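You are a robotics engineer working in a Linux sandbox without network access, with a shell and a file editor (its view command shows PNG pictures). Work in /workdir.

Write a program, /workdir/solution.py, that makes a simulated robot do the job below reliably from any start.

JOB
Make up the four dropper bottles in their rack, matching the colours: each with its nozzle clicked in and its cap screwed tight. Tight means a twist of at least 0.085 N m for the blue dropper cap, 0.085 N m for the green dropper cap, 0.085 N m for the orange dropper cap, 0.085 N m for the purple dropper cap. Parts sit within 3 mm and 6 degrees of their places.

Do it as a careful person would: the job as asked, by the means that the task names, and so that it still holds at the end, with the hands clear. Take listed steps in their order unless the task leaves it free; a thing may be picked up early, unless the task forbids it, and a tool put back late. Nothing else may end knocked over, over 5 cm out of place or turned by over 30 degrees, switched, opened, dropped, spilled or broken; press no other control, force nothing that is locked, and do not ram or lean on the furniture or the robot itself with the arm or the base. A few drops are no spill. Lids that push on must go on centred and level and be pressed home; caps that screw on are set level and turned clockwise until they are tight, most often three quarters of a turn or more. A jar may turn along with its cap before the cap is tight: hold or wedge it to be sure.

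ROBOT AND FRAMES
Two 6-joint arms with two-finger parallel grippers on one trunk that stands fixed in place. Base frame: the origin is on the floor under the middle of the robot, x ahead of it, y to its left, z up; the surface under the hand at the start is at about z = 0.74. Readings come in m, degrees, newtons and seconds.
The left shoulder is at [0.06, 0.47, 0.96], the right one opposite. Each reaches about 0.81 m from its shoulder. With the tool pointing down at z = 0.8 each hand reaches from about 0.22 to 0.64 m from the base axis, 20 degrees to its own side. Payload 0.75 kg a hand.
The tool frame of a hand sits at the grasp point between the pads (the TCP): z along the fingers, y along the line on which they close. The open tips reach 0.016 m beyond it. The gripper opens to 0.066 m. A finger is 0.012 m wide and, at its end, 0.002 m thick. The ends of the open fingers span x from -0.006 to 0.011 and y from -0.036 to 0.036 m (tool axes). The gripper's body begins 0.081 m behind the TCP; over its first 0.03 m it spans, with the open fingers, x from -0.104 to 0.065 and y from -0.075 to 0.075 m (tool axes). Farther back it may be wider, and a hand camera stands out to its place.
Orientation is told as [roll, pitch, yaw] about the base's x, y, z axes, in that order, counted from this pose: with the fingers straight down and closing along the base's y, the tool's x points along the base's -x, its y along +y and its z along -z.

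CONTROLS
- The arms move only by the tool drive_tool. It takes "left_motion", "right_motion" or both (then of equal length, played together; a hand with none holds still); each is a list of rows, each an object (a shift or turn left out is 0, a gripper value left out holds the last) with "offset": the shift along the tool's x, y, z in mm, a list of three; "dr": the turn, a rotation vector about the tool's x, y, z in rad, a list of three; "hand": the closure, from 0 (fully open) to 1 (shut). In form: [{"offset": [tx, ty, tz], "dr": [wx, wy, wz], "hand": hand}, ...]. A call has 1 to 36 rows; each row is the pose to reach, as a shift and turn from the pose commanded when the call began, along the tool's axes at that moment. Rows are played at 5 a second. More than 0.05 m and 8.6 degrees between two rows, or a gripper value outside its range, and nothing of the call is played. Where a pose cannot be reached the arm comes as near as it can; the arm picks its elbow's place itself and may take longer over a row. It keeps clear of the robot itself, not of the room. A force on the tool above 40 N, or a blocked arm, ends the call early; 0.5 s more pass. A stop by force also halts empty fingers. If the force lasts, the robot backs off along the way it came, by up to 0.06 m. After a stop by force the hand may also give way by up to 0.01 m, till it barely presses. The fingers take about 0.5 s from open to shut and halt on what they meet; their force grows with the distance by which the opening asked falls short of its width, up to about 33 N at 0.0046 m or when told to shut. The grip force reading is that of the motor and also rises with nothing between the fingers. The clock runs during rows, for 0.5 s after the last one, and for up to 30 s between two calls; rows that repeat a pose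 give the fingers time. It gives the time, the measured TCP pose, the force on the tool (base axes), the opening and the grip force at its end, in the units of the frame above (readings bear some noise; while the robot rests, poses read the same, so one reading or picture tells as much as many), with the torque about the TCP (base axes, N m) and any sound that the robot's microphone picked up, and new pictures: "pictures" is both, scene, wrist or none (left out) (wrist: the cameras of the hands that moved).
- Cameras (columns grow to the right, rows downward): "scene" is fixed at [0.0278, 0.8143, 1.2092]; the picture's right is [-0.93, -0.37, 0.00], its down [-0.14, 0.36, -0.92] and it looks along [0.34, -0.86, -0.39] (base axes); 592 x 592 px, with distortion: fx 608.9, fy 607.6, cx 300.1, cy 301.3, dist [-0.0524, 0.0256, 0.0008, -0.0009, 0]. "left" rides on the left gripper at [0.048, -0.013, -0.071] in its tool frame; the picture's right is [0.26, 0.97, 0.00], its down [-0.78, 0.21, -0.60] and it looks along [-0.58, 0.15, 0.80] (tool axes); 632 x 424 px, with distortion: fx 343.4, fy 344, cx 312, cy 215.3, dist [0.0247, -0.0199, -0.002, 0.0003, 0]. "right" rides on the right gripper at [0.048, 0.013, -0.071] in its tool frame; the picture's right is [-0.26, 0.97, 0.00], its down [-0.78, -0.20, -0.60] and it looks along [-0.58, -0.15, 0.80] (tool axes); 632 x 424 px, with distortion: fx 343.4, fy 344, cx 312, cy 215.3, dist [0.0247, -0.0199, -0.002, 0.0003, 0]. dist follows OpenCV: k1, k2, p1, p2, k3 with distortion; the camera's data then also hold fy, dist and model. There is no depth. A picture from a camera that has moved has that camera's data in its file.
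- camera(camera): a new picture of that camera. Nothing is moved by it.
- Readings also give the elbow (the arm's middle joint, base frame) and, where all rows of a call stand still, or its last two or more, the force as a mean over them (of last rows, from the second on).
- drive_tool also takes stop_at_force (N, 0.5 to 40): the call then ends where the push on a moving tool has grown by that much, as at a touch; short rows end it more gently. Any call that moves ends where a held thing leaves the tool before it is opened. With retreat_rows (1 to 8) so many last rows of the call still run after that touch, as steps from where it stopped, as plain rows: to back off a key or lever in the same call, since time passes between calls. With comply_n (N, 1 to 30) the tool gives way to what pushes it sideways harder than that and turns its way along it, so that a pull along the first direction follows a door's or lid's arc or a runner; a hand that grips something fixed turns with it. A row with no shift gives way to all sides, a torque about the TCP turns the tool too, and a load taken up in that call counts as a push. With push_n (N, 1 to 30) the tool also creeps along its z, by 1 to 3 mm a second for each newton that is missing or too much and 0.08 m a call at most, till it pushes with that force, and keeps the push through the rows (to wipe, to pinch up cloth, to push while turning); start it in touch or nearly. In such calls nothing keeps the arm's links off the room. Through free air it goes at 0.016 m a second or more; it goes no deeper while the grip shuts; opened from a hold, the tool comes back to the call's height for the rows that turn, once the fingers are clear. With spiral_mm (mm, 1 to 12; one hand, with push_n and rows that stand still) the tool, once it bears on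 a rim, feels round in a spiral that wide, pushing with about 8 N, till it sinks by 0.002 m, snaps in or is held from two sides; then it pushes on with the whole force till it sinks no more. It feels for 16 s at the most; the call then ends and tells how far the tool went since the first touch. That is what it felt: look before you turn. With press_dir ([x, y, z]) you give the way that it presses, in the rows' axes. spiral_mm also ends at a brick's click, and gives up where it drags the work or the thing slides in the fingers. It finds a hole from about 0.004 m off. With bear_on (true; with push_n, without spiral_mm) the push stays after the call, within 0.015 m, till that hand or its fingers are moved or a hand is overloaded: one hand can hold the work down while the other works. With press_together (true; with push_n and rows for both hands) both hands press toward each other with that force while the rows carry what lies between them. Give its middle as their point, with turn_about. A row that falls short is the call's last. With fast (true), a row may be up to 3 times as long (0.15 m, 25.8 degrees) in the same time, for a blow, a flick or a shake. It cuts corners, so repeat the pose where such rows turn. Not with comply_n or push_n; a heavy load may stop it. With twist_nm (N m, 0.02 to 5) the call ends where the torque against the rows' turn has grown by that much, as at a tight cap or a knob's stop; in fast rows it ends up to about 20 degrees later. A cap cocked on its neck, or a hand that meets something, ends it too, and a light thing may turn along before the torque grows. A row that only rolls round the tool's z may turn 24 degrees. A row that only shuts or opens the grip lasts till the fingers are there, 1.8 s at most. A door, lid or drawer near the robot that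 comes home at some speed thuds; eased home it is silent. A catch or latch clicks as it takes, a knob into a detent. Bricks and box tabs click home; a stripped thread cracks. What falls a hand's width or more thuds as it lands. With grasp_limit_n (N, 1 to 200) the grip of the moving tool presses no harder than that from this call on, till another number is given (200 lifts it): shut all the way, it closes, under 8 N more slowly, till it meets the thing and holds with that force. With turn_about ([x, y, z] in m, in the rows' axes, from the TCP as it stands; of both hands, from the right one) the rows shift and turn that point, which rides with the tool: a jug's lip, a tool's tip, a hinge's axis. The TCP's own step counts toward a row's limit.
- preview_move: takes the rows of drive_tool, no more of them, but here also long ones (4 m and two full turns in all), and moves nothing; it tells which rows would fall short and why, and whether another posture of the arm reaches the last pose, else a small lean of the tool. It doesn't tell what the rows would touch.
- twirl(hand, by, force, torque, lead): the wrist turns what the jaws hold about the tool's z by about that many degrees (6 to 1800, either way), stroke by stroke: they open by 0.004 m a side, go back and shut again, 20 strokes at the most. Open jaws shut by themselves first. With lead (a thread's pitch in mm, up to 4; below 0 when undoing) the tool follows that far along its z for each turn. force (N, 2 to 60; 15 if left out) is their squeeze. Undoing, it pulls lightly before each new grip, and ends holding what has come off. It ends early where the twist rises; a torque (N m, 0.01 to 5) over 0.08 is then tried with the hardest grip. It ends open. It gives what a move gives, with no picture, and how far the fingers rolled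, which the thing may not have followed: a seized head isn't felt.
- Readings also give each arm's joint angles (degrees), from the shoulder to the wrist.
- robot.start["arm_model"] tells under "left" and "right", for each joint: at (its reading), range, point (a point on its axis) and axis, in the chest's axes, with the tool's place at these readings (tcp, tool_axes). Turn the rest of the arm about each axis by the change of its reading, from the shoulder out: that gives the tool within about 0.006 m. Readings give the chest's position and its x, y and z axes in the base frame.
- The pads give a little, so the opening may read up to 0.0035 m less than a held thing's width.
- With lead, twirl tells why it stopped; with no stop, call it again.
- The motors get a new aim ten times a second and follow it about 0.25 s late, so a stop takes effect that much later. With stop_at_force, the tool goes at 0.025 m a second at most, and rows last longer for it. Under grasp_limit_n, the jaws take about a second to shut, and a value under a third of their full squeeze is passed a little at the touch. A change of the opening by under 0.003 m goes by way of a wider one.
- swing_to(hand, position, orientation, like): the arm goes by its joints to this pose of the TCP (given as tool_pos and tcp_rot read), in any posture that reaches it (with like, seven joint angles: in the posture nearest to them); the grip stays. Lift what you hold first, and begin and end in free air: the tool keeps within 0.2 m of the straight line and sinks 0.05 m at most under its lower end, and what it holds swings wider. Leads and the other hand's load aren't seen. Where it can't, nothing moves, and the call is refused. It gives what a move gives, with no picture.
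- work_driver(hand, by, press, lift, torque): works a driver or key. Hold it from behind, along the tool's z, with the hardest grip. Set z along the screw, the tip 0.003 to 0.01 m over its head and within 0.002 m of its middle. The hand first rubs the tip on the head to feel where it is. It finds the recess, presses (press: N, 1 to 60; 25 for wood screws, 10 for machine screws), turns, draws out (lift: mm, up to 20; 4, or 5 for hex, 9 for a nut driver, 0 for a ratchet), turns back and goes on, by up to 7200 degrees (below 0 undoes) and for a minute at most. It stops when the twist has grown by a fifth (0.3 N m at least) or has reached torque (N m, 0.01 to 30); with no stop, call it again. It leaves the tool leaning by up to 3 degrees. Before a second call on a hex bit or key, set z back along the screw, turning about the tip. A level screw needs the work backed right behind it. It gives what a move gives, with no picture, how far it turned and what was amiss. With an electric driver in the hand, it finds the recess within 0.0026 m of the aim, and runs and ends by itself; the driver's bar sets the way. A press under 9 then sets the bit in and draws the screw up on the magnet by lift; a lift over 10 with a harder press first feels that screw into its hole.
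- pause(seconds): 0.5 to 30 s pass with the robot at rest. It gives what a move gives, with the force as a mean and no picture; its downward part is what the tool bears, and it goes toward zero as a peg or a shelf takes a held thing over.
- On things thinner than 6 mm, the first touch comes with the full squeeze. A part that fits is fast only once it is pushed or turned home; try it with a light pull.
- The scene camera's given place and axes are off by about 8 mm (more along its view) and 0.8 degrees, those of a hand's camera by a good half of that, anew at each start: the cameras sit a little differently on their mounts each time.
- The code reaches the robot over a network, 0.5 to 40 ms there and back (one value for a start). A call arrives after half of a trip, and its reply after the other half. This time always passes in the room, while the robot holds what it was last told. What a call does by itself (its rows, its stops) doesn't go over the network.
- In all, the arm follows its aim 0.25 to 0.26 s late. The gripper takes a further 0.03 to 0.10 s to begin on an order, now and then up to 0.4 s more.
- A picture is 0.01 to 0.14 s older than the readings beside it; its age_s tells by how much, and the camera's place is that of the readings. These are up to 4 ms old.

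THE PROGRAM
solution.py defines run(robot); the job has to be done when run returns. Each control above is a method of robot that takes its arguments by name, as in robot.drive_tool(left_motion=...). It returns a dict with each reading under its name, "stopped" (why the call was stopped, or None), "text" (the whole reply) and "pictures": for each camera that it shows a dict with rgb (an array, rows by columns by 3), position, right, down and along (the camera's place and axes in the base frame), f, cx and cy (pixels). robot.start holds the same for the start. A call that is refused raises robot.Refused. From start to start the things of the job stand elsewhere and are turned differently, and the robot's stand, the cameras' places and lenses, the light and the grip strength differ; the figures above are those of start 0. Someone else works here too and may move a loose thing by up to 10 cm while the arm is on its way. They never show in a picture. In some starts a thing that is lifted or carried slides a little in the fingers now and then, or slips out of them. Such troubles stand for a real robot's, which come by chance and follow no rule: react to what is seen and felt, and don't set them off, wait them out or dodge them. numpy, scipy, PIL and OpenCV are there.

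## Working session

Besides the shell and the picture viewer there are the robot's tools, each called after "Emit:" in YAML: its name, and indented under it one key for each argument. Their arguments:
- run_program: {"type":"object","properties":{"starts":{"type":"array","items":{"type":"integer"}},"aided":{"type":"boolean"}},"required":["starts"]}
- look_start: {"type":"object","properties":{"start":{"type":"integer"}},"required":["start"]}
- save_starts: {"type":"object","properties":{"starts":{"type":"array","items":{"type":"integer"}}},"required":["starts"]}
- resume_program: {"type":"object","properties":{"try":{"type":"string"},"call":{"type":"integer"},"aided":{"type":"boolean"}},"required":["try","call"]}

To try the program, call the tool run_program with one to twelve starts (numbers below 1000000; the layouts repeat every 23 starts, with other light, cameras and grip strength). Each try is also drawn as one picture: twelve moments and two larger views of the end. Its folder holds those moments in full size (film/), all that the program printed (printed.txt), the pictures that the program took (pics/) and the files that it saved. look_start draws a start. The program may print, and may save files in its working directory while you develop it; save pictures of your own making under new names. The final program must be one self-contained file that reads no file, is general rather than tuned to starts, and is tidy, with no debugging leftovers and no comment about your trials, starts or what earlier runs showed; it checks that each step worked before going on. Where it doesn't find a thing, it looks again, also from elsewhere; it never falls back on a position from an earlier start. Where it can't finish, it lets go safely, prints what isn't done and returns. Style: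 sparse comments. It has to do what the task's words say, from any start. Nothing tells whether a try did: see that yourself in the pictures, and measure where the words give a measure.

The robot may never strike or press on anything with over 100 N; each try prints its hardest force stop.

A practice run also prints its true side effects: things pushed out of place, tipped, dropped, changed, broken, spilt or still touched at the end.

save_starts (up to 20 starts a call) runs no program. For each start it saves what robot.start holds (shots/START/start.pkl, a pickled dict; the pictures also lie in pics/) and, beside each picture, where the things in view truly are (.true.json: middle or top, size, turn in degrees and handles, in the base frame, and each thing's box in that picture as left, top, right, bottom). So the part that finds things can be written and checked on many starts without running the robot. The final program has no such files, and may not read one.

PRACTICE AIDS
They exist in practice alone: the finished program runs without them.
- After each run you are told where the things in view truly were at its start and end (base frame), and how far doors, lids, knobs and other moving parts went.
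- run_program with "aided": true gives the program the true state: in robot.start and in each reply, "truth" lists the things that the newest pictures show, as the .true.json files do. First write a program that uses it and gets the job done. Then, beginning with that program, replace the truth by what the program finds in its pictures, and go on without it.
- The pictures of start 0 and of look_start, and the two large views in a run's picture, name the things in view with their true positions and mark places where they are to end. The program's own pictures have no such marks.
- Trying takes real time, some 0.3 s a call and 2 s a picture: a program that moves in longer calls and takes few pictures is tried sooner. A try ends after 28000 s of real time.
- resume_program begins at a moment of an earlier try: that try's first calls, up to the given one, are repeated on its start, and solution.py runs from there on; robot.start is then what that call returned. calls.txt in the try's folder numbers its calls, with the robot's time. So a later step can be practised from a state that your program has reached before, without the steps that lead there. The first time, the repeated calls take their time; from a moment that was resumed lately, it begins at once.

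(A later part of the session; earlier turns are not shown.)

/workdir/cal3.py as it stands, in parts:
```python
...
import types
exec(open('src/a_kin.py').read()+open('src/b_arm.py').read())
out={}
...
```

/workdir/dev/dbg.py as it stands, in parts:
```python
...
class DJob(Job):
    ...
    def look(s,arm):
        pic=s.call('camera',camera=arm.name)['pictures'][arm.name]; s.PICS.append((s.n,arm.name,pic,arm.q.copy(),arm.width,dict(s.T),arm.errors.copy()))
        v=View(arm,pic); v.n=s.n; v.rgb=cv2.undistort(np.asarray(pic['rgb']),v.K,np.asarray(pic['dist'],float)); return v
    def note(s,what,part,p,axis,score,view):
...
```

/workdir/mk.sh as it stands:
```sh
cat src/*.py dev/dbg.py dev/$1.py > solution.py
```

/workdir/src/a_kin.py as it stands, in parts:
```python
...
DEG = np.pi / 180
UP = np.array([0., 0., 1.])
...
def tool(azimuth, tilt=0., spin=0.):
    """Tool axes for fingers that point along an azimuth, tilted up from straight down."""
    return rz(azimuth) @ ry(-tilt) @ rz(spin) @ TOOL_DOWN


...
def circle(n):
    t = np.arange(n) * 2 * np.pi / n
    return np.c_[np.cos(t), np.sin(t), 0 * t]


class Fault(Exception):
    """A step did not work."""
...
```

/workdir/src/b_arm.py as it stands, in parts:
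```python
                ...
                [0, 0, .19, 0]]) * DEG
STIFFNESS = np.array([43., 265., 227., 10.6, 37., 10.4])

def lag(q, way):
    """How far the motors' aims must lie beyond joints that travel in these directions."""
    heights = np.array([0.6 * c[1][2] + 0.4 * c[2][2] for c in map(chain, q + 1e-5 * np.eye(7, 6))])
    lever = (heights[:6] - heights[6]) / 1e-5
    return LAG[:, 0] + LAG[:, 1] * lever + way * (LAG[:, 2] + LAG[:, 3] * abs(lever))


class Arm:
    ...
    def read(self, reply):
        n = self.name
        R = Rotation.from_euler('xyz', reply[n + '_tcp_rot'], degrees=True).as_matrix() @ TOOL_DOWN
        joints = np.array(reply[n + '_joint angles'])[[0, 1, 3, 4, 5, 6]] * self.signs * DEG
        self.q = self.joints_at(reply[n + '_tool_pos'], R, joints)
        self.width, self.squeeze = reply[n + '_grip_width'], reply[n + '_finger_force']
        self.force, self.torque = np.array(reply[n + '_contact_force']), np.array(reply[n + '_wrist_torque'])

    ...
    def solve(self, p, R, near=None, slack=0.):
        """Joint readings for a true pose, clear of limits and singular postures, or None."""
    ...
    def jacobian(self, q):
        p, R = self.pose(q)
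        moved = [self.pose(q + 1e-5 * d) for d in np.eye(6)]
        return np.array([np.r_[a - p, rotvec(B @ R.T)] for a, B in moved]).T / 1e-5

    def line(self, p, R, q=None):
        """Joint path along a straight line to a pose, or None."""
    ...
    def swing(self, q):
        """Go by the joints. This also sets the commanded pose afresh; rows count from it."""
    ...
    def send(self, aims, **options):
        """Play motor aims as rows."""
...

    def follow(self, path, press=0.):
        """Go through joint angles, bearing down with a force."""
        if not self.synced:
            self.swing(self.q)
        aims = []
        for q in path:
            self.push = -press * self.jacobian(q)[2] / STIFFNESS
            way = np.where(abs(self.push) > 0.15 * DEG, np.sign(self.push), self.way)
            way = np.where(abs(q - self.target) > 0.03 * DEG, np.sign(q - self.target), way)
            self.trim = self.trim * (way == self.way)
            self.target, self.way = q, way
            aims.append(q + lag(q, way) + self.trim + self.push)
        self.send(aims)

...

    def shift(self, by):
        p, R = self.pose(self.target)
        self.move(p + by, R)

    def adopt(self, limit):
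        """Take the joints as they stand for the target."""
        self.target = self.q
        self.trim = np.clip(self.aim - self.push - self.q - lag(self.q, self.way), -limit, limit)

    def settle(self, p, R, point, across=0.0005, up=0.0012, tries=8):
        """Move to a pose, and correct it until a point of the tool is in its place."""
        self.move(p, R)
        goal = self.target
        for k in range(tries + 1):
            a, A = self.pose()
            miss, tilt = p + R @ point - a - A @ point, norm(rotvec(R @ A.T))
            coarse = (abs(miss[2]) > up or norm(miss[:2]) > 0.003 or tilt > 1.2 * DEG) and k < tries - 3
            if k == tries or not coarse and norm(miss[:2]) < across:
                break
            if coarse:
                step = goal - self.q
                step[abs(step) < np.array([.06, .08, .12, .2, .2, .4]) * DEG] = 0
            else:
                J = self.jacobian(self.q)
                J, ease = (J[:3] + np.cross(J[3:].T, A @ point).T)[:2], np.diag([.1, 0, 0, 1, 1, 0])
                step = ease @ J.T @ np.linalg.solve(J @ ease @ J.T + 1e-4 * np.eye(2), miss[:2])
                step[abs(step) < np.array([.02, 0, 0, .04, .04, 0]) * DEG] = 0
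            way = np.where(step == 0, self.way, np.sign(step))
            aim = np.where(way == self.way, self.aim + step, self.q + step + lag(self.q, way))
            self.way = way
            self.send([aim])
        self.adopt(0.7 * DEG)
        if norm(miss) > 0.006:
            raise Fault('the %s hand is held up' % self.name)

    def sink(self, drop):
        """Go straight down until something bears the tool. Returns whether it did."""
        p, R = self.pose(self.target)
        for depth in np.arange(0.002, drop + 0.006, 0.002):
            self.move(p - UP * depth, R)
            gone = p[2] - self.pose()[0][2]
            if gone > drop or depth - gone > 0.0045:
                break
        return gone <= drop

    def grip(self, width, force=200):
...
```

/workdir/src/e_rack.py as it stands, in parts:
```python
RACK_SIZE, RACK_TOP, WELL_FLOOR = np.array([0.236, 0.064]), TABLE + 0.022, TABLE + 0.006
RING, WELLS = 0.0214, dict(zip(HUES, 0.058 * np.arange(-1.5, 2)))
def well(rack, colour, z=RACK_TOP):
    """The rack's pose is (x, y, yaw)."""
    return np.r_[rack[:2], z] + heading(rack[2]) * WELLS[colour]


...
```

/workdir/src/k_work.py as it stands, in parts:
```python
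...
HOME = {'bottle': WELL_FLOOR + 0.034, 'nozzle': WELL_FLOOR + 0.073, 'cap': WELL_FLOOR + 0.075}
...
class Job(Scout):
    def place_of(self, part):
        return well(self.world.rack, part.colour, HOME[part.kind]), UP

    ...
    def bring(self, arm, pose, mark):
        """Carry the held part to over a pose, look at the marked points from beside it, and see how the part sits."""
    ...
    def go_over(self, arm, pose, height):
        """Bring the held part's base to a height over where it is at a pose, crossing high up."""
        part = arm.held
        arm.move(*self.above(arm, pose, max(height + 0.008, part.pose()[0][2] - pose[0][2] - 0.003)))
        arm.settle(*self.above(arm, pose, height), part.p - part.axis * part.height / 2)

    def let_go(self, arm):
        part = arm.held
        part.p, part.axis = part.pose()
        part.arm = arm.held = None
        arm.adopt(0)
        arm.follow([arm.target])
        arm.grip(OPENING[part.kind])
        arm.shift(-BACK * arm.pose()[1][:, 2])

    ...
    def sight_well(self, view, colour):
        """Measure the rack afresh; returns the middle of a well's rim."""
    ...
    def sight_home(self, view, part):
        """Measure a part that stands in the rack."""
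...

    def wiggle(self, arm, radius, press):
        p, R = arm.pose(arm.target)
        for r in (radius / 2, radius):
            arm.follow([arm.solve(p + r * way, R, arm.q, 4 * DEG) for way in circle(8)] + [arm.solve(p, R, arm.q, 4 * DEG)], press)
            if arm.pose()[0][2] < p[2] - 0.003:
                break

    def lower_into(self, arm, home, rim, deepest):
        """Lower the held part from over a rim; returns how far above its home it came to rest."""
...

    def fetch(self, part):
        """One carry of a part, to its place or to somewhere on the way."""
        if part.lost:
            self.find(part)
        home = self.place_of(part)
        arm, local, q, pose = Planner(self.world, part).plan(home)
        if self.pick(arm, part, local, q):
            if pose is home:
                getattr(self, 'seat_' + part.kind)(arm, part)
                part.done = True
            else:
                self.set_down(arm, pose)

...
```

```bash
cd /workdir; python - <<'E'
s=open('src/b_arm.py').read()
s=s.replace("STIFFNESS = np.array([43., 265., 227., 10.6, 37., 10.4])","STIFFNESS = np.array([43., 265., 250., 25., 80., 25.])")
a=s.index("    def follow("); b=s.index("    def shift(")
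s=s[:a]+'''    def lead(self, q, press):
        """Take the next target, and return the motor aims for it."""
        self.push = -press * self.jacobian(q)[2] / STIFFNESS if press else np.zeros(6)
        way = np.where(abs(self.push) > 0.15 * DEG, np.sign(self.push), self.way)
        way = np.where(abs(q - self.target) > (0.2 if press else 0.03) * DEG, np.sign(q - self.target), way)
        self.trim = self.trim * ((way == self.way) | (press > 0))
        self.target, self.way = q, way
        return q + lag(q, way) + self.trim + self.push

    def follow(self, path, press=0.):
        if path is None or any(q is None for q in path):
            raise Fault('out of reach of the %s arm' % self.name)
        if not self.synced:
            self.swing(self.q)
        self.send([self.lead(q, press) for q in path])

    def move(self, p, R):
        self.follow(self.line(p, R))

    def bear(self, poses, force):
        """Go through poses while bearing down on something, at whatever height that leaves the tool."""
        (p, R), z = self.pose(self.target), self.pose()[0][2]
        level = self.solve(np.r_[p[:2], z], R, self.target, 4 * DEG)
        if level is not None:
            miss = level - self.q
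            self.trim = np.clip(self.trim + 0.7 * miss * (abs(miss) > 0.05 * DEG) * [1, 1, 1, 1, 1, 0], -3 * DEG, 3 * DEG)
            self.target = level
        self.follow([self.solve(np.r_[p[:2], z], R, self.target, 4 * DEG) for p, R in poses], force)

    def relax(self):
        """Stop pressing and stay."""
        self.target, self.way, self.trim = self.q, np.zeros(6), np.zeros(6)
        self.follow([self.q])

'''+s[b:]
s=s.replace('''    def adopt(self, limit):
        """Take the joints as they stand for the target."""
        self.target = self.q
        self.trim = np.clip(self.aim - self.push - self.q - lag(self.q, self.way), -limit, limit)

''','')
s=s.replace("        self.adopt(0.7 * DEG)\n","        self.target, self.trim = self.q, np.clip(self.aim - self.q - lag(self.q, self.way), -0.7 * DEG, 0.7 * DEG)\n")
s=s.replace('''        return gone <= drop
''','''        self.target = self.solve(p - UP * gone, R, self.q, 6 * DEG)
        return gone <= drop
''')
open('src/b_arm.py','w').write(s)

s=open('src/k_work.py').read()
s=s.replace("        arm.adopt(0)\n        arm.follow([arm.target])\n","        arm.relax()\n")
a=s.index("    def wiggle("); b=s.index("    def fetch(")
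s=s[:a]+'''    def lower_into(self, arm, home, rim, inside):
        """Lower the held part past a rim, feeling round for the opening if it stays higher than it should."""
        part = arm.held
        self.go_over(arm, (home, UP), rim + 0.004)
        arm.sink(rim + 0.006)
        p, R = arm.pose(arm.target)
        self.note('sunk', part, *part.pose(), part.pose()[0][2] - home[2], None)
        for radius in (0.0015, 0.0025, 0.0035):
            for half in np.split(circle(12), 3):
                if part.pose()[0][2] < home[2] + inside:
                    return
                arm.bear([(p + radius * way, R) for way in half], 3)
                if arm.pose()[0][2] < p[2] - 0.0025:
                    arm.relax()
                    arm.sink(rim)
                    p, R = arm.pose(arm.target)
                self.note('felt', part, *part.pose(), part.pose()[0][2] - home[2], None)
        raise Fault('the %s does not go in' % part.name)

    def seat_bottle(self, arm, part):
        view = self.bring(arm, self.place_of(part), well(self.world.rack, part.colour) + RING * circle(12))
        self.lower_into(arm, np.r_[self.sight_well(view, part.colour)[:2], HOME['bottle']], RACK_TOP - WELL_FLOOR, 0.006)
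        self.let_go(arm)
        self.sight_home(self.look(arm), part)

    def seat_nozzle(self, arm, part):
        bottle = self.world.parts['bottle', part.colour]
        view = self.bring(arm, self.place_of(part), bottle.p + UP * bottle.height / 2 + 0.008 * circle(12))
        home = self.sight_home(view, bottle) + UP * (HOME['nozzle'] - HOME['bottle'])
        self.sounds = ''
        self.lower_into(arm, home, 0.007, 0.0055)
        pose = arm.pose(arm.target)
        for force in range(4, 27, 2):
            arm.bear([pose], force)
            self.note('press %d' % force, part, *part.pose(), part.pose()[0][2] - home[2], None)
            if 'snap' in self.sounds:
                break
        else:
            raise Fault('the %s does not click in' % part.name)
        self.let_go(arm)
        bottle.plugged = True
        self.sight_home(self.look(arm), part)

    def seat_cap(self, arm, part):
        nozzle = self.world.parts['nozzle', part.colour]
        view = self.bring(arm, self.place_of(part), np.vstack([nozzle.p + 0.008 * circle(8) + UP * z for z in (-0.004, 0.01)]))
        home = self.sight_home(view, nozzle) + UP * (HOME['cap'] - HOME['nozzle'])
        self.sight_home(view, self.world.parts['bottle', part.colour])
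        self.lower_into(arm, home, 0.016, 0.008)
        self.let_go(arm)
        self.sight_home(self.look(arm), part)

'''+s[b:]
open('src/k_work.py','w').write(s)
E
sed -i "s/lp,la=(p,axis) if what=='gripped' else ((p-tp)@R,axis@R); loc=\(.*\)$/lp,la=(p,axis) if what=='gripped' else ((p-tp)@R,axis@R); loc=\1\n        if a and what[:5] in('press','felt'): loc='F %.0f defl %s push %s'%(a.force[2],((a.aim-a.q-lag(a.q,0))\/DEG)[1:5],(a.push\/DEG)[1:5])/" dev/dbg.py
sh mk.sh g1; grep saved runs/022*/out.txt | tail -5;  echo /workdir/runs/022_start4/purple_nozzle.pkl > resume.txt
```

```text
saved green_bottle 209
saved blue_bottle 237
saved green_nozzle 270
saved orange_nozzle 304
saved purple_nozzle 342
```

```bash
cd /workdir; ls; wc -l src/*.py dev/*.py; cat resume.txt; cat mk.sh; cat src/a_kin.py src/b_arm.py
```

```text
__pycache__
b0.py
cal1.py
cal2.py
cal3.py
carve.py
dev
fr1.py
ims.py
mk.sh
mont.py
o.sh
off.py
old
out.txt
pic.py
pics
plotl.py
resume.txt
runs
shots
solution.py
src
start0
t1.py
t10.py
t11.py
t12.py
t13.py
t14.py
t15.py
t16.py
t17.py
t18.py
t19.py
t2.py
t20.py
t21.py
t22.py
t23.py
t24.py
t25.py
t26.py
t3.py
t4.py
t5.py
t6.py
t7.py
t8.py
t9.py
tab.py
v
  109 src/a_kin.py
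  207 src/b_arm.py
   61 src/c_hand.py
  112 src/d_view.py
  116 src/e_rack.py
  108 src/f_part.py
  146 src/g_find.py
   80 src/h_world.py
  105 src/i_plan.py
  119 src/j_job.py
  195 src/k_work.py
   38 dev/base0.py
    1 dev/cal.py
   56 dev/dbg.py
   29 dev/e1.py
   26 dev/e2.py
   24 dev/e3.py
   54 dev/e4.py
   19 dev/e5.py
   15 dev/e6.py
   17 dev/e7.py
   22 dev/e8.py
   20 dev/e9.py
   10 dev/f1.py
   14 dev/f2.py
   11 dev/g1.py
    9 dev/kin0.py
    5 dev/s4.py
   25 dev/xjob.py
 1753 total
/workdir/runs/022_start4/purple_nozzle.pkl
cat src/*.py dev/dbg.py dev/$1.py > solution.py
import functools
import itertools

import cv2
import numpy as np
from scipy.ndimage import map_coordinates
from scipy.optimize import least_squares
from scipy.spatial.transform import Rotation

DEG = np.pi / 180
UP = np.array([0., 0., 1.])
TOOL_DOWN = np.diag([-1., 1., -1.])
FLANGE = np.array([[0., 0., 1.], [0., 1., 0.], [-1., 0., 0.]])
CRANK, UPPER, FORE, HAND = 0.05955, 0.3, 0.3, 0.1997
LOW, HIGH = np.array([-120, -60, 27, -125, -100, -168]) * DEG, np.array([120, 66, 160, 125, 121, 168]) * DEG


def unit(v):
    v = np.asarray(v, float)
    return v / (np.linalg.norm(v) + 1e-12)


def norm(v):
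    return float(np.linalg.norm(v))


def rot(v):
    return cv2.Rodrigues(np.asarray(v, float))[0]


def rotvec(R):
    return Rotation.from_matrix(R).as_rotvec()


def rx(a):
    c, s = np.cos(a), np.sin(a)
    return np.array([[1, 0, 0], [0, c, -s], [0, s, c]])


def ry(a):
    c, s = np.cos(a), np.sin(a)
    return np.array([[c, 0, s], [0, 1, 0], [-s, 0, c]])


def rz(a):
    c, s = np.cos(a), np.sin(a)
    return np.array([[c, -s, 0], [s, c, 0], [0, 0, 1]])


def heading(a):
    return np.array([np.cos(a), np.sin(a), 0.])


def wrap(a):
    return (a + np.pi) % (2 * np.pi) - np.pi


def bearing(v):
    return float(np.arctan2(v[1], v[0]))


def tool(azimuth, tilt=0., spin=0.):
    """Tool axes for fingers that point along an azimuth, tilted up from straight down."""
    return rz(azimuth) @ ry(-tilt) @ rz(spin) @ TOOL_DOWN


def frame(axis):
    """Axes whose z is the given one."""
    return rz(bearing(axis)) @ ry(np.arccos(np.clip(axis[2], -1, 1))) @ rz(-bearing(axis))


def circle(n):
    t = np.arange(n) * 2 * np.pi / n
    return np.c_[np.cos(t), np.sin(t), 0 * t]


class Fault(Exception):
    """A step did not work."""


def chain(q):
    """Elbow, wrist, TCP and tool axes, from the shoulder."""
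    waist = rz(q[0])
    fore = waist @ ry(q[1] + q[2] - np.pi / 2)
    elbow = waist @ ry(q[1]) @ [CRANK, 0, UPPER]
    wrist = elbow + fore[:, 0] * FORE
    R = fore @ rx(q[3]) @ ry(q[4]) @ rx(q[5]) @ FLANGE
    return elbow, wrist, wrist + R[:, 2] * HAND, R


def unchain(p, R):
    """Joint angles (elbow up, wrist not flipped) for a TCP pose from the shoulder, or None."""
    w = p - R[:, 2] * HAND
    r, d, upper = np.hypot(w[0], w[1]), norm(w), np.hypot(CRANK, UPPER)
    c = (d * d - upper ** 2 - FORE ** 2) / (2 * upper * FORE)
    if abs(c) >= 1:
        return None
    bend, crank = np.arccos(c), np.arctan2(CRANK, UPPER)
    q0 = np.arctan2(w[1], w[0])
    q1 = np.arctan2(r, w[2]) - np.arctan2(FORE * np.sin(bend), upper + FORE * c) - crank
    q2 = bend + crank
    W = (rz(q0) @ ry(q1 + q2 - np.pi / 2)).T @ R @ FLANGE.T
    return np.array([q0, q1, q2, np.arctan2(W[1, 0], -W[2, 0]), np.arccos(np.clip(W[0, 0], -1, 1)),
                     np.arctan2(W[0, 1], W[0, 2])])


def flip(q):
    return np.array([q[0], q[1], q[2], wrap(q[3] + np.pi), -q[4], wrap(q[5] + np.pi)])



# For each joint: sag and friction, each as a fixed angle and an angle per metre of lever.
LAG = np.array([[0, 0, .08, 0], [.19, 2.68, .06, 1.62], [-.22, .75, .31, .63], [.04, 5.07, .22, 1.57], [-.02, 2.03, .2, 2.46],
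                [0, 0, .19, 0]]) * DEG
STIFFNESS = np.array([43., 265., 250., 25., 80., 25.])


def lag(q, way):
    """How far the motors' aims must lie beyond joints that travel in these directions."""
    heights = np.array([0.6 * c[1][2] + 0.4 * c[2][2] for c in map(chain, q + 1e-5 * np.eye(7, 6))])
    lever = (heights[:6] - heights[6]) / 1e-5
    return LAG[:, 0] + LAG[:, 1] * lever + way * (LAG[:, 2] + LAG[:, 3] * abs(lever))


class Arm:
    """One arm: calibrated kinematics, and motion that allows for sag and joint friction."""

    def __init__(self, job, name):
        self.job, self.name = job, name
        start = job.robot.start
        model, chest = start['arm_model'][name], np.array(start['chest position'])
        self.side = 1 if name == 'left' else -1
        self.signs = np.array([-self.side, 1, 1, -self.side, 1, -self.side])
        self.shoulder = chest + model['point'][1]
        pic, axes = start['pictures'][name], np.array(model['tool_axes'])
        self.mount_p = axes @ (pic['position'] - chest - model['tcp'])
        self.mount_R = rot(rotvec(axes @ np.c_[pic['right'], pic['down'], pic['along']]))
        self.set_errors(np.zeros(17))
        self.rest = np.array([self.side * 15, -25, 110, 0, 92, 0]) * DEG
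        self.read(start)
        self.way, self.trim, self.push = np.zeros((3, 6))
        self.target, self.aim, self.synced = self.q, self.q, False
        self.closure, self.held, self.casts = 0., None, []

    def set_errors(self, e):
        """Joint zeros, shift and tilt of the arm's foot, shift and turn of the camera."""
        self.errors, self.zero = e, e[:6]
        self.foot_p, self.foot_R = self.shoulder + e[6:9], rot([e[9], e[10], 0])
        self.cam_p, self.cam_R = self.mount_p + e[11:14], self.mount_R @ rot(e[14:17])

    def joints_at(self, p, R, joints):
        """Joint angles finer than their readings."""
        q = unchain(p - self.shoulder, R)
        q = flip(q) if q is not None and joints[4] < 0 else q
        return q if q is not None and abs(q - joints).max() < DEG else joints

    def read(self, reply):
        n = self.name
        R = Rotation.from_euler('xyz', reply[n + '_tcp_rot'], degrees=True).as_matrix() @ TOOL_DOWN
        joints = np.array(reply[n + '_joint angles'])[[0, 1, 3, 4, 5, 6]] * self.signs * DEG
        self.q = self.joints_at(reply[n + '_tool_pos'], R, joints)
        self.width, self.squeeze = reply[n + '_grip_width'], reply[n + '_finger_force']
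        self.force, self.torque = np.array(reply[n + '_contact_force']), np.array(reply[n + '_wrist_torque'])

    def links(self, q):
        elbow, wrist, p, R = chain(q + self.zero)
        F = self.foot_R
        return self.foot_p + F @ elbow, self.foot_p + F @ wrist, self.foot_p + F @ p, F @ R

    def pose(self, q=None):
        return self.links(self.q if q is None else q)[2:]

    def camera(self, q):
        p, R = self.pose(q)
        return p + R @ self.cam_p, R @ self.cam_R

    def facing(self, p):
        return bearing(p - self.shoulder)

    def solve(self, p, R, near=None, slack=0.):
        """Joint readings for a true pose, clear of limits and singular postures, or None."""
        q = unchain(self.foot_R.T @ (p - self.foot_p), self.foot_R.T @ R)
        if q is None:
            return None
        flipped = abs(q[3]) > np.pi / 2 if near is None else near[4] < 0
        q = (flip(q) if flipped else q) - self.zero
        return q if np.all(q > LOW - slack) and np.all(q < HIGH + slack) and abs(q[4]) > 14 * DEG - slack else None

    def jacobian(self, q):
        p, R = self.pose(q)
        moved = [self.pose(q + 1e-5 * d) for d in np.eye(6)]
        return np.array([np.r_[a - p, rotvec(B @ R.T)] for a, B in moved]).T / 1e-5

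    def line(self, p, R, q=None):
        """Joint path along a straight line to a pose, or None."""
        q = self.target if q is None else q
        p0, R0 = self.pose(q)
        turn = rotvec(R0.T @ R)
        n = int(max(1, np.ceil(norm(p - p0) / 0.012), np.ceil(norm(turn) / (5 * DEG))))
        path = [self.solve(p0 + (p - p0) * k / n, R0 @ rot(turn * k / n), q, 4 * DEG) for k in range(1, n + 1)]
        return None if any(q is None for q in path) else path

    def swing(self, q):
        """Go by the joints. This also sets the commanded pose afresh; rows count from it."""
        self.way = np.where(abs(q - self.q) > 0.5 * DEG, np.sign(q - self.q), 0)
        self.target, self.aim = q, q + lag(q, self.way)
        self.trim, self.push = np.zeros((2, 6))
        _, _, p, R = chain(self.aim)
        self.synced = False
        reply = self.job.call('swing_to', hand=self.name, position=(p + self.shoulder).tolist(),
                              orientation=Rotation.from_matrix(R @ TOOL_DOWN).as_euler('xyz', degrees=True).tolist(),
                              like=np.insert(self.aim * self.signs / DEG, 2, 0.).tolist())
        if reply['stopped']:
            raise Fault('the %s arm stopped: %s' % (self.name, reply['stopped']))
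        self.synced = True

    def send(self, aims, **options):
        """Play motor aims as rows."""
        rows, todo = [self.aim], list(aims)
        while todo:
            (_, _, a, A), (_, _, b, B) = chain(rows[-1]), chain(todo[0])
            if norm(b - a) > 0.04 or norm(rotvec(A.T @ B)) > 8 * DEG:
                todo.insert(0, (rows[-1] + todo[0]) / 2)
            else:
                rows.append(todo.pop(0))
        for first in range(1, len(rows), 36):
            _, _, p0, R0 = chain(self.aim)
            motion = [{'offset': (R0.T @ (p - p0) * 1000).tolist(), 'dr': rotvec(R0.T @ R).tolist(), 'hand': self.closure}
                      for _, _, p, R in map(chain, rows[first:first + 36])]
            reply = self.job.call('drive_tool', **{self.name + '_motion': motion}, **options)
            self.aim = rows[first:first + 36][-1]
            if reply['stopped'] or 'out of reach' in reply['text']:
                self.target, self.synced = self.q, False
                raise Fault('the %s arm stopped: %s' % (self.name, reply['stopped'] or 'out of reach'))

    def lead(self, q, press):
        """Take the next target, and return the motor aims for it."""
        self.push = -press * self.jacobian(q)[2] / STIFFNESS if press else np.zeros(6)
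        way = np.where(abs(self.push) > 0.15 * DEG, np.sign(self.push), self.way)
        way = np.where(abs(q - self.target) > (0.2 if press else 0.03) * DEG, np.sign(q - self.target), way)
        self.trim = self.trim * ((way == self.way) | (press > 0))
        self.target, self.way = q, way
        return q + lag(q, way) + self.trim + self.push

    def follow(self, path, press=0.):
        if path is None or any(q is None for q in path):
            raise Fault('out of reach of the %s arm' % self.name)
        if not self.synced:
            self.swing(self.q)
        self.send([self.lead(q, press) for q in path])

    def move(self, p, R):
        self.follow(self.line(p, R))

    def bear(self, poses, force):
        """Go through poses while bearing down on something, at whatever height that leaves the tool."""
        (p, R), z = self.pose(self.target), self.pose()[0][2]
        level = self.solve(np.r_[p[:2], z], R, self.target, 4 * DEG)
        if level is not None:
            miss = level - self.q
            self.trim = np.clip(self.trim + 0.7 * miss * (abs(miss) > 0.05 * DEG) * [1, 1, 1, 1, 1, 0], -3 * DEG, 3 * DEG)
            self.target = level
        self.follow([self.solve(np.r_[p[:2], z], R, self.target, 4 * DEG) for p, R in poses], force)

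    def relax(self):
        """Stop pressing and stay."""
        self.target, self.way, self.trim = self.q, np.zeros(6), np.zeros(6)
        self.follow([self.q])

    def shift(self, by):
        p, R = self.pose(self.target)
        self.move(p + by, R)

    def settle(self, p, R, point, across=0.0005, up=0.0012, tries=8):
        """Move to a pose, and correct it until a point of the tool is in its place."""
        self.move(p, R)
        goal = self.target
        for k in range(tries + 1):
            a, A = self.pose()
            miss, tilt = p + R @ point - a - A @ point, norm(rotvec(R @ A.T))
            coarse = (abs(miss[2]) > up or norm(miss[:2]) > 0.003 or tilt > 1.2 * DEG) and k < tries - 3
            if k == tries or not coarse and norm(miss[:2]) < across:
                break
            if coarse:
                step = goal - self.q
                step[abs(step) < np.array([.06, .08, .12, .2, .2, .4]) * DEG] = 0
            else:
                J = self.jacobian(self.q)
                J, ease = (J[:3] + np.cross(J[3:].T, A @ point).T)[:2], np.diag([.1, 0, 0, 1, 1, 0])
                step = ease @ J.T @ np.linalg.solve(J @ ease @ J.T + 1e-4 * np.eye(2), miss[:2])
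                step[abs(step) < np.array([.02, 0, 0, .04, .04, 0]) * DEG] = 0
            way = np.where(step == 0, self.way, np.sign(step))
            aim = np.where(way == self.way, self.aim + step, self.q + step + lag(self.q, way))
            self.way = way
            self.send([aim])
        self.target, self.trim = self.q, np.clip(self.aim - self.q - lag(self.q, self.way), -0.7 * DEG, 0.7 * DEG)
        if norm(miss) > 0.006:
            raise Fault('the %s hand is held up' % self.name)

    def sink(self, drop):
        """Go straight down until something bears the tool. Returns whether it did."""
        p, R = self.pose(self.target)
        for depth in np.arange(0.002, drop + 0.006, 0.002):
            self.move(p - UP * depth, R)
            gone = p[2] - self.pose()[0][2]
            if gone > drop or depth - gone > 0.0045:
                break
        self.target = self.solve(p - UP * gone, R, self.q, 6 * DEG)
        return gone <= drop

    def grip(self, width, force=200):
        """Open to a width, or shut (width 0) with a limited force."""
        if not self.synced:
            self.swing(self.q)
        self.closure = float(np.clip(1 - width / 0.066, 0, 1))
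        self.send([self.aim] * (2 if width else 4), grasp_limit_n=force)
```

```bash
cd /workdir; cat src/c_hand.py src/d_view.py src/f_part.py
```

```text
def block(x0, x1, half_y, z0, z1, *more):
    return [(-1, 0, 0, -x0), (1, 0, 0, x1), (0, 1, 0, half_y), (0, 0, -1, -z0), (0, 0, 1, z1), *more]


class Hand:
    """The hand as convex pieces in tool axes, mirrored in y; each plane is (normal, offset)."""

    def __init__(self, width):
        h = width / 2
        finger = block(-.027, .027, h + .036, -.07, .016, (0, -1, 0, -h), (0, 1, .4, h + .0084),
                       (1, 0, .3, .0108), (-1, 0, .3, .0108))
        pieces = [finger, block(-.033, .028, .076, -.1, -.066), block(.028, .064, .027, -.092, -.066),
                  block(-.042, .022, .026, -.137, -.09), block(-.114, -.03, .024, -.136, -.094, (.4, 0, 1, -.1356)),
                  block(-.025, .025, .025, -.23, -.137)]
        self.starts = np.cumsum([0] + [len(p) for p in pieces[:-1]])
        planes = np.array(sum(pieces, []), float)
        self.planes = planes / np.linalg.norm(planes[:, :3], axis=1)[:, None]
        corners, skin = [], []
        for planes in np.split(self.planes, self.starts[1:]):
            trios = planes[np.array(list(itertools.combinations(range(len(planes)), 3)))]
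            trios = trios[abs(np.linalg.det(trios[:, :, :3])) > 1e-6]
            v = np.linalg.solve(trios[:, :, :3], trios[:, :, 3:])[:, :, 0]
            v = v[(v @ planes[:, :3].T - planes[:, 3]).max(1) < 1e-6]
            v = np.vstack([v, v * [1, -1, 1]])
            corners.append(v)
            on = abs(abs(v * [0, 1, 0]) @ planes[:, :3].T + (v * [1, 0, 1]) @ planes[:, :3].T - planes[:, 3]) < 1e-6
            for i, j in itertools.combinations(range(len(v)), 2):
                across = v[i, 1] * v[j, 1] < 0
                if (on[i] & on[j]).sum() >= 2 and (not across or len(planes) < 9 and abs(v[i] - v[j])[[0, 2]].max() < 1e-6):
                    skin.append(np.linspace(v[i], v[j], int(norm(v[i] - v[j]) / 0.012) + 2))
        self.corners = np.unique(np.vstack(corners).round(4), axis=0)
        self.skin = np.unique(np.vstack(skin).round(4), axis=0)

    def distance(self, p, R, points):
        local = (points - p) @ R
        local[:, 1] = abs(local[:, 1])
        return np.maximum.reduceat(local @ self.planes[:, :3].T - self.planes[:, 3], self.starts, axis=1).min(1)

    def hides(self, eye, points, margin, held=None):
        """Whether a finger or a held part lies between the camera and each point, all in tool axes."""
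        rays = points - eye
        length = np.linalg.norm(rays, axis=1)[:, None]
        along = eye + (rays / length)[:, None] * np.minimum(np.arange(0.02, 0.125, 0.003), length)[:, :, None]
        along[:, :, 1] = abs(along[:, :, 1])
        planes = self.planes[:self.starts[1]]
        gaps = (along @ planes[:, :3].T - planes[:, 3]).max(2).min(1)
        if held and held.arm:
            balls = held.balls(-eye, np.eye(3))
            gaps = np.minimum(gaps, (np.linalg.norm(np.cross((rays / length)[:, None], balls[:, :3]), axis=2) - balls[:, 3]).min(1))
        return gaps < margin


@functools.lru_cache(None)
def hand_of(millimetres):
    return Hand(millimetres / 1000)


def hand(width):
    return hand_of(int(round(width * 1000)))


TABLE = 0.74
HUES = {'blue': 221, 'green': 126, 'orange': 23, 'purple': 267}
CELL, CORNER, GRID = 0.002, np.array([0.14, -0.76]), (360, 790)


def cell_of(p):
    """Row and column in maps of the table."""
    index = np.rint((np.asarray(p)[..., :2] - CORNER) / CELL).astype(int)
    return np.clip(index[..., 0], 0, GRID[0] - 1), np.clip(index[..., 1], 0, GRID[1] - 1)


def disc(radius):
    n = 2 * int(round(radius / CELL)) + 1
    return cv2.getStructuringElement(cv2.MORPH_ELLIPSE, (n, n))


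def sample(image, uv):
    return map_coordinates(image, [uv[..., 1], uv[..., 0]], order=1, mode='nearest')


class View:
    """A picture from a hand camera, free of distortion and colour cast."""

    def __init__(self, arm, pic):
        self.arm, self.width, self.held = arm, arm.width, arm.held
        R = rot(rotvec(np.c_[pic['right'], pic['down'], pic['along']])) @ arm.mount_R.T
        self.q = arm.joints_at(pic['position'] - R @ arm.mount_p, R, arm.q)
        self.K = np.array([[pic['f'], 0, pic['cx']], [0, pic['fy'], pic['cy']], [0, 0, 1]])
        rgb = cv2.undistort(np.asarray(pic['rgb'], np.float32), self.K, np.asarray(pic['dist'], float))
        some = rgb[::4, ::4].reshape(-1, 3)
        pale = some[(some.max(1) > 90) & (some.max(1) < 245) & (some.min(1) > 0.7 * some.max(1))]
        if len(pale) > 500:
            arm.casts.append(np.median(pale / pale.mean(1)[:, None], axis=0))
        cast = np.median(arm.casts, axis=0) if arm.casts else np.ones(3)
        r, g, b = cv2.split(np.minimum(rgb / cast, 255 / cast.max()).astype(np.float32))
        self.grey, self.red, self.green = (r + g + b) / 3, r - (g + b) / 2, (g - b) * 0.866
        self.tints = {}
        self.place()

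    def place(self):
        self.eye, self.axes = self.arm.camera(self.q)
        self.tcp, self.tool = self.arm.pose(self.q)

    def tint(self, colour):
        """How much of a colour each pixel has, and the mask of that colour."""
        if colour not in self.tints:
            c, s = float(np.cos(HUES[colour] * DEG)), float(np.sin(HUES[colour] * DEG))
            along, across = c * self.red + s * self.green, c * self.green - s * self.red
            purity = cv2.GaussianBlur(along - 0.2 * self.grey, (0, 0), .7) - 1.5 * abs(cv2.GaussianBlur(across, (0, 0), .7))
            self.tints[colour] = along, (purity > 2.5).astype(np.uint8)
        return self.tints[colour]

    def project(self, points):
        local = (points - self.eye) @ self.axes
        return local[..., :2] / np.maximum(local[..., 2:], 1e-3) * self.K[[0, 1], [0, 1]] + self.K[:2, 2]

    def rays(self, uv):
        """In camera axes."""
        return np.c_[(uv - self.K[:2, 2]) / self.K[[0, 1], [0, 1]], np.ones(len(uv))]

    def onto(self, rays, z):
        way = rays @ self.axes.T
        return self.eye + way * ((z - self.eye[2]) / np.minimum(way[:, 2], -1e-6))[:, None]

    def sees(self, points, margin=0.002, part=None):
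        """Whether points (of a part) are in the picture, and not behind the fingers or what else they hold."""
        uv = self.project(points)
        inside = np.all((uv > 5) & (uv < np.array(self.grey.shape[::-1]) - 6), axis=1)
        held = None if self.held is part else self.held
        return inside & ~hand(self.width).hides(self.arm.cam_p, (points - self.tcp) @ self.tool, margin, held)

    def unhidden(self):
        """Mask of the pixels that the fingers leave free."""
        v, u = np.mgrid[3:self.grey.shape[0]:8, 3:self.grey.shape[1]:8]
        free = self.sees(self.eye + self.rays(np.c_[u.ravel(), v.ravel()]) @ self.axes.T * 0.3, 0.004).reshape(u.shape)
        return cv2.resize(free.astype(np.uint8), self.grey.shape[::-1], interpolation=cv2.INTER_NEAREST)

    def from_above(self, image, z):
        """The image as a map of the plane at this height."""
        H = self.K @ self.axes.T @ np.c_[[0, CELL, 0], [CELL, 0, 0], np.r_[CORNER, z] - self.eye]
        flat = cv2.warpPerspective(image.astype(np.float32), H, GRID[::-1], flags=cv2.INTER_LINEAR | cv2.WARP_INVERSE_MAP)
        return flat * (H[2, 0] * np.arange(GRID[1]) + H[2, 1] * np.arange(GRID[0])[:, None] + H[2, 2] > 0)

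    def edges(self, colour, uv, outward, reach):
        """Offsets along the normals to where a colour (or, for None, darkness) ends; nan where it does not."""
        steps = np.arange(-reach - 2.5, reach + 2.51, 0.5)
        line = uv[:, None] + outward[:, None] * steps[:, None]
        image, mask = self.tint(colour) if colour else (-self.grey, None)
        profile = sample(image, line)
        fall = profile[:, :-2] - profile[:, 2:]
        middle = fall[:, 4:-4]
        valid = (middle >= fall[:, 3:-5]) & (middle >= fall[:, 5:-3])
        inner, outer = profile[:, 1:-9], profile[:, 9:-1]
        if colour:
            valid &= (sample(mask.astype(np.float32), line)[:, 1:-9] > 0.3) & (outer < 0.55 * inner) & (inner - outer > 5)
        else:
            valid &= inner - outer > 0.15 * -outer
        best = np.argmax(valid * middle / (1 + (steps[5:-5] / reach) ** 2), axis=1)
        rows = np.arange(len(uv))
        near = np.clip(fall[rows[:, None], best[:, None] + np.arange(9)], 0, None) ** 2
        offset = steps[5:-5][best] + near @ (np.arange(-4, 5) * 0.5) / (near.sum(1) + 1e-9)
        return np.where(valid[rows, best], offset, np.nan)


def normals(view, points, tangents, outward):
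    """Image points of a curve and their normals toward the outward side."""
    uv = view.project(points)
    n = (view.project(points + 1e-4 * tangents) - uv) @ [[0, 1], [-1, 0]]
    n *= np.sign((n * (view.project(points + 1e-4 * outward) - uv)).sum(1))[:, None]
    return uv, n / (np.linalg.norm(n, axis=1)[:, None] + 1e-12)


# Convex pieces of each part as (height over its base, radius) in mm.
PROFILES = {'bottle': [[(0, 15), (48, 15), (53, 13.5), (56, 9)], [(56, 7.4), (68, 7.4)]],
            'nozzle': [[(0, 3.8), (2, 4.7), (7, 4.7)], [(7, 7.1), (9, 7.1)], [(9, 5.5), (17, 5.5), (24, 1.8)]],
            'cap': [[(0, 11.1), (18, 11), (34, 8.6), (36, 7.4)]]}
LABEL = 0.026, 0.0458, 0.01505, 0.0055


class Part:
    """A bottle, nozzle or cap. Its pose is its middle and its axis; while held, both are in tool axes."""

    def __init__(self, kind, colour, p=None, axis=UP):
        self.kind, self.colour, self.name = kind, colour, '%s %s' % (colour, kind)
        self.p, self.axis, self.arm = p, axis, None
        self.lost, self.plugged, self.done = True, False, False
        self.height = PROFILES[kind][-1][-1][0] / 1000
        self.pieces = [np.array(piece) / 1000 - [self.height / 2, 0] for piece in PROFILES[kind]]
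        self.radius = max(piece[:, 1].max() for piece in self.pieces)
        z, r = np.vstack(self.pieces).T
        along = np.linspace(z[0] + r[0] / 2, z[-1] - r[-1] / 2, 6)
        self.beads = along, np.maximum(np.interp(along, z, r), 0.007) * 1.05

    def pose(self, p=None, R=None):
        if self.arm is None:
            return self.p, self.axis
        p, R = self.arm.pose() if p is None else (p, R)
        return p + R @ self.p, R @ self.axis

    def balls(self, *tool_pose):
        p, axis = self.pose(*tool_pose)
        return np.c_[p + self.beads[0][:, None] * axis, self.beads[1]]

    def depth(self, axis):
        """How far it reaches below its middle."""
        z, r = np.vstack(self.pieces).T
        return (r * np.hypot(axis[0], axis[1]) - z * axis[2]).max()

    def silhouette(self, view, p, axis):
        out, hulls, found = circle(24) @ frame(axis).T, [], []
        for piece in self.pieces:
            points = (p + piece[:, :1, None] * axis + piece[:, 1:, None] * out * 1.006).reshape(-1, 3)
            uv = view.project(points)
            order = cv2.convexHull(uv.astype(np.float32), returnPoints=False)[:, 0]
            corners = np.c_[points, uv][np.r_[order, order[0]]]
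            sides = np.diff(corners[:, 3:], axis=0)
            lengths = np.r_[0, np.cumsum(np.linalg.norm(sides, axis=1) + 1e-9)]
            n = sides @ [[0, -1], [1, 0]] / np.diff(lengths)[:, None]
            at = np.linspace(0, lengths[-1], int(np.clip(lengths[-1] / 3, 12, 60)), endpoint=False) + 0.01
            side = np.minimum(np.searchsorted(lengths, at) - 1, len(n) - 1)
            share = ((at - lengths[side]) / np.diff(lengths)[side])[:, None]
            found.append(np.c_[corners[side] * (1 - share) + corners[side + 1] * share, n[side]])
            hulls.append((n, (n * corners[:-1, 3:]).sum(1)))
        for i, j in itertools.permutations(range(len(found)), 2):
            found[i] = found[i][(found[i][:, 3:5] @ hulls[j][0].T - hulls[j][1]).max(1) > 0.3]
        found = np.vstack(found)
        return [(self.colour, found[:, :3], found[:, 3:5], found[:, 5:])]

    def label(self, view, p, axis):
        """The edges of a bottle's coloured band, and of its mouth."""
        low, high, radius, mouth = LABEL
        out, base, sight = circle(40) @ frame(axis).T, p - axis * self.height / 2, view.eye - p
        front = out[(out @ sight - radius) * (high - low) * view.K[0, 0] > 3.5 * sight @ sight]
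        curves = [(self.colour, base + axis * z + front * radius, np.cross(axis, front), way * axis) for z, way in ((low, -1), (high, 1))]
        across = sight - axis * (sight @ axis)
        if norm(across) > 0.45 * norm(sight):
            c = radius / norm(across)
            for side in (-1, 1):
                limb = c * unit(across) + side * np.sqrt(max(0, 1 - c * c)) * np.cross(axis, unit(across))
                curves.append((self.colour, base + np.linspace(low + 0.003, high - 0.003, 8)[:, None] * axis + limb * radius, axis, limb))
        top = base + axis * self.height
        if not self.plugged and unit(view.eye - top) @ axis > 0.4:
            curves.append((None, top + out[::2] * mouth, np.cross(axis, out[::2]), out[::2]))
        return [(colour, points, *normals(view, points, along, outward)) for colour, points, along, outward in curves if len(points)]

    def measure(self, view, p, axis, reach):
        """For each visible point of the outline: how it moves with the pose, and how far off the edge is (pixels)."""
        rows = [np.zeros((0, 7))]
        if (p - view.eye) @ view.axes[:, 2] < 0.045:
            return rows[0]
        for colour, points, uv, n in (self.label if self.kind == 'bottle' else self.silhouette)(view, p, axis):
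            seen = view.sees(points, 0.0007, self)
            if seen.any():
                points, uv, n = points[seen], uv[seen], n[seen]
                scale = view.K[0, 0] / ((points - view.eye) @ view.axes[:, 2:])
                shift = np.c_[n, -(n * view.rays(uv)[:, :2]).sum(1)] * scale @ view.axes.T
                offset = view.edges(colour, uv, n, np.ceil(max(1.5, reach * scale.mean())))
                rows.append(np.c_[shift, np.cross(points - p, shift), offset])
        return np.vstack(rows)

    def fit(self, views, p, axis, spread, axes=np.eye(3), reaches=(.005, .003, .002, .001, .001)):
        """Refine a pose, trusted to the spread (shifts and turns, in the given axes). Returns it and the share of edges met."""
        root = np.kron(np.eye(2), axes) * np.asarray(spread)
        x, pose = np.zeros(6), (p, axis)
        for reach in reaches:
            rows = [self.measure(view, *pose, reach) for view in views]
            trust = np.concatenate([np.full(len(r), min(1, 25 / (len(r) + 1))) for r in rows])
            rows = np.vstack(rows)
            found = np.isfinite(rows[:, 6])
            if found.sum() < 6:
                return p, axis, 0.
            A, b, step = rows[found, :6] @ root, rows[found, 6], np.zeros(6)
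            for tolerance in (6, 2, 1, 0.7):
                weight = trust[found] / (1 + ((b - A @ step) / tolerance) ** 2) / 0.4 ** 2
                step = np.linalg.solve(A.T * weight @ A + np.eye(6), A.T * weight @ b - x)
            x += step
            pose = p + (root @ x)[:3], rot((root @ x)[3:]) @ axis
        return *pose, float((1 / (1 + ((b - A @ step) / 1.2) ** 4)) @ trust[found] / (trust.sum() + 2))
```

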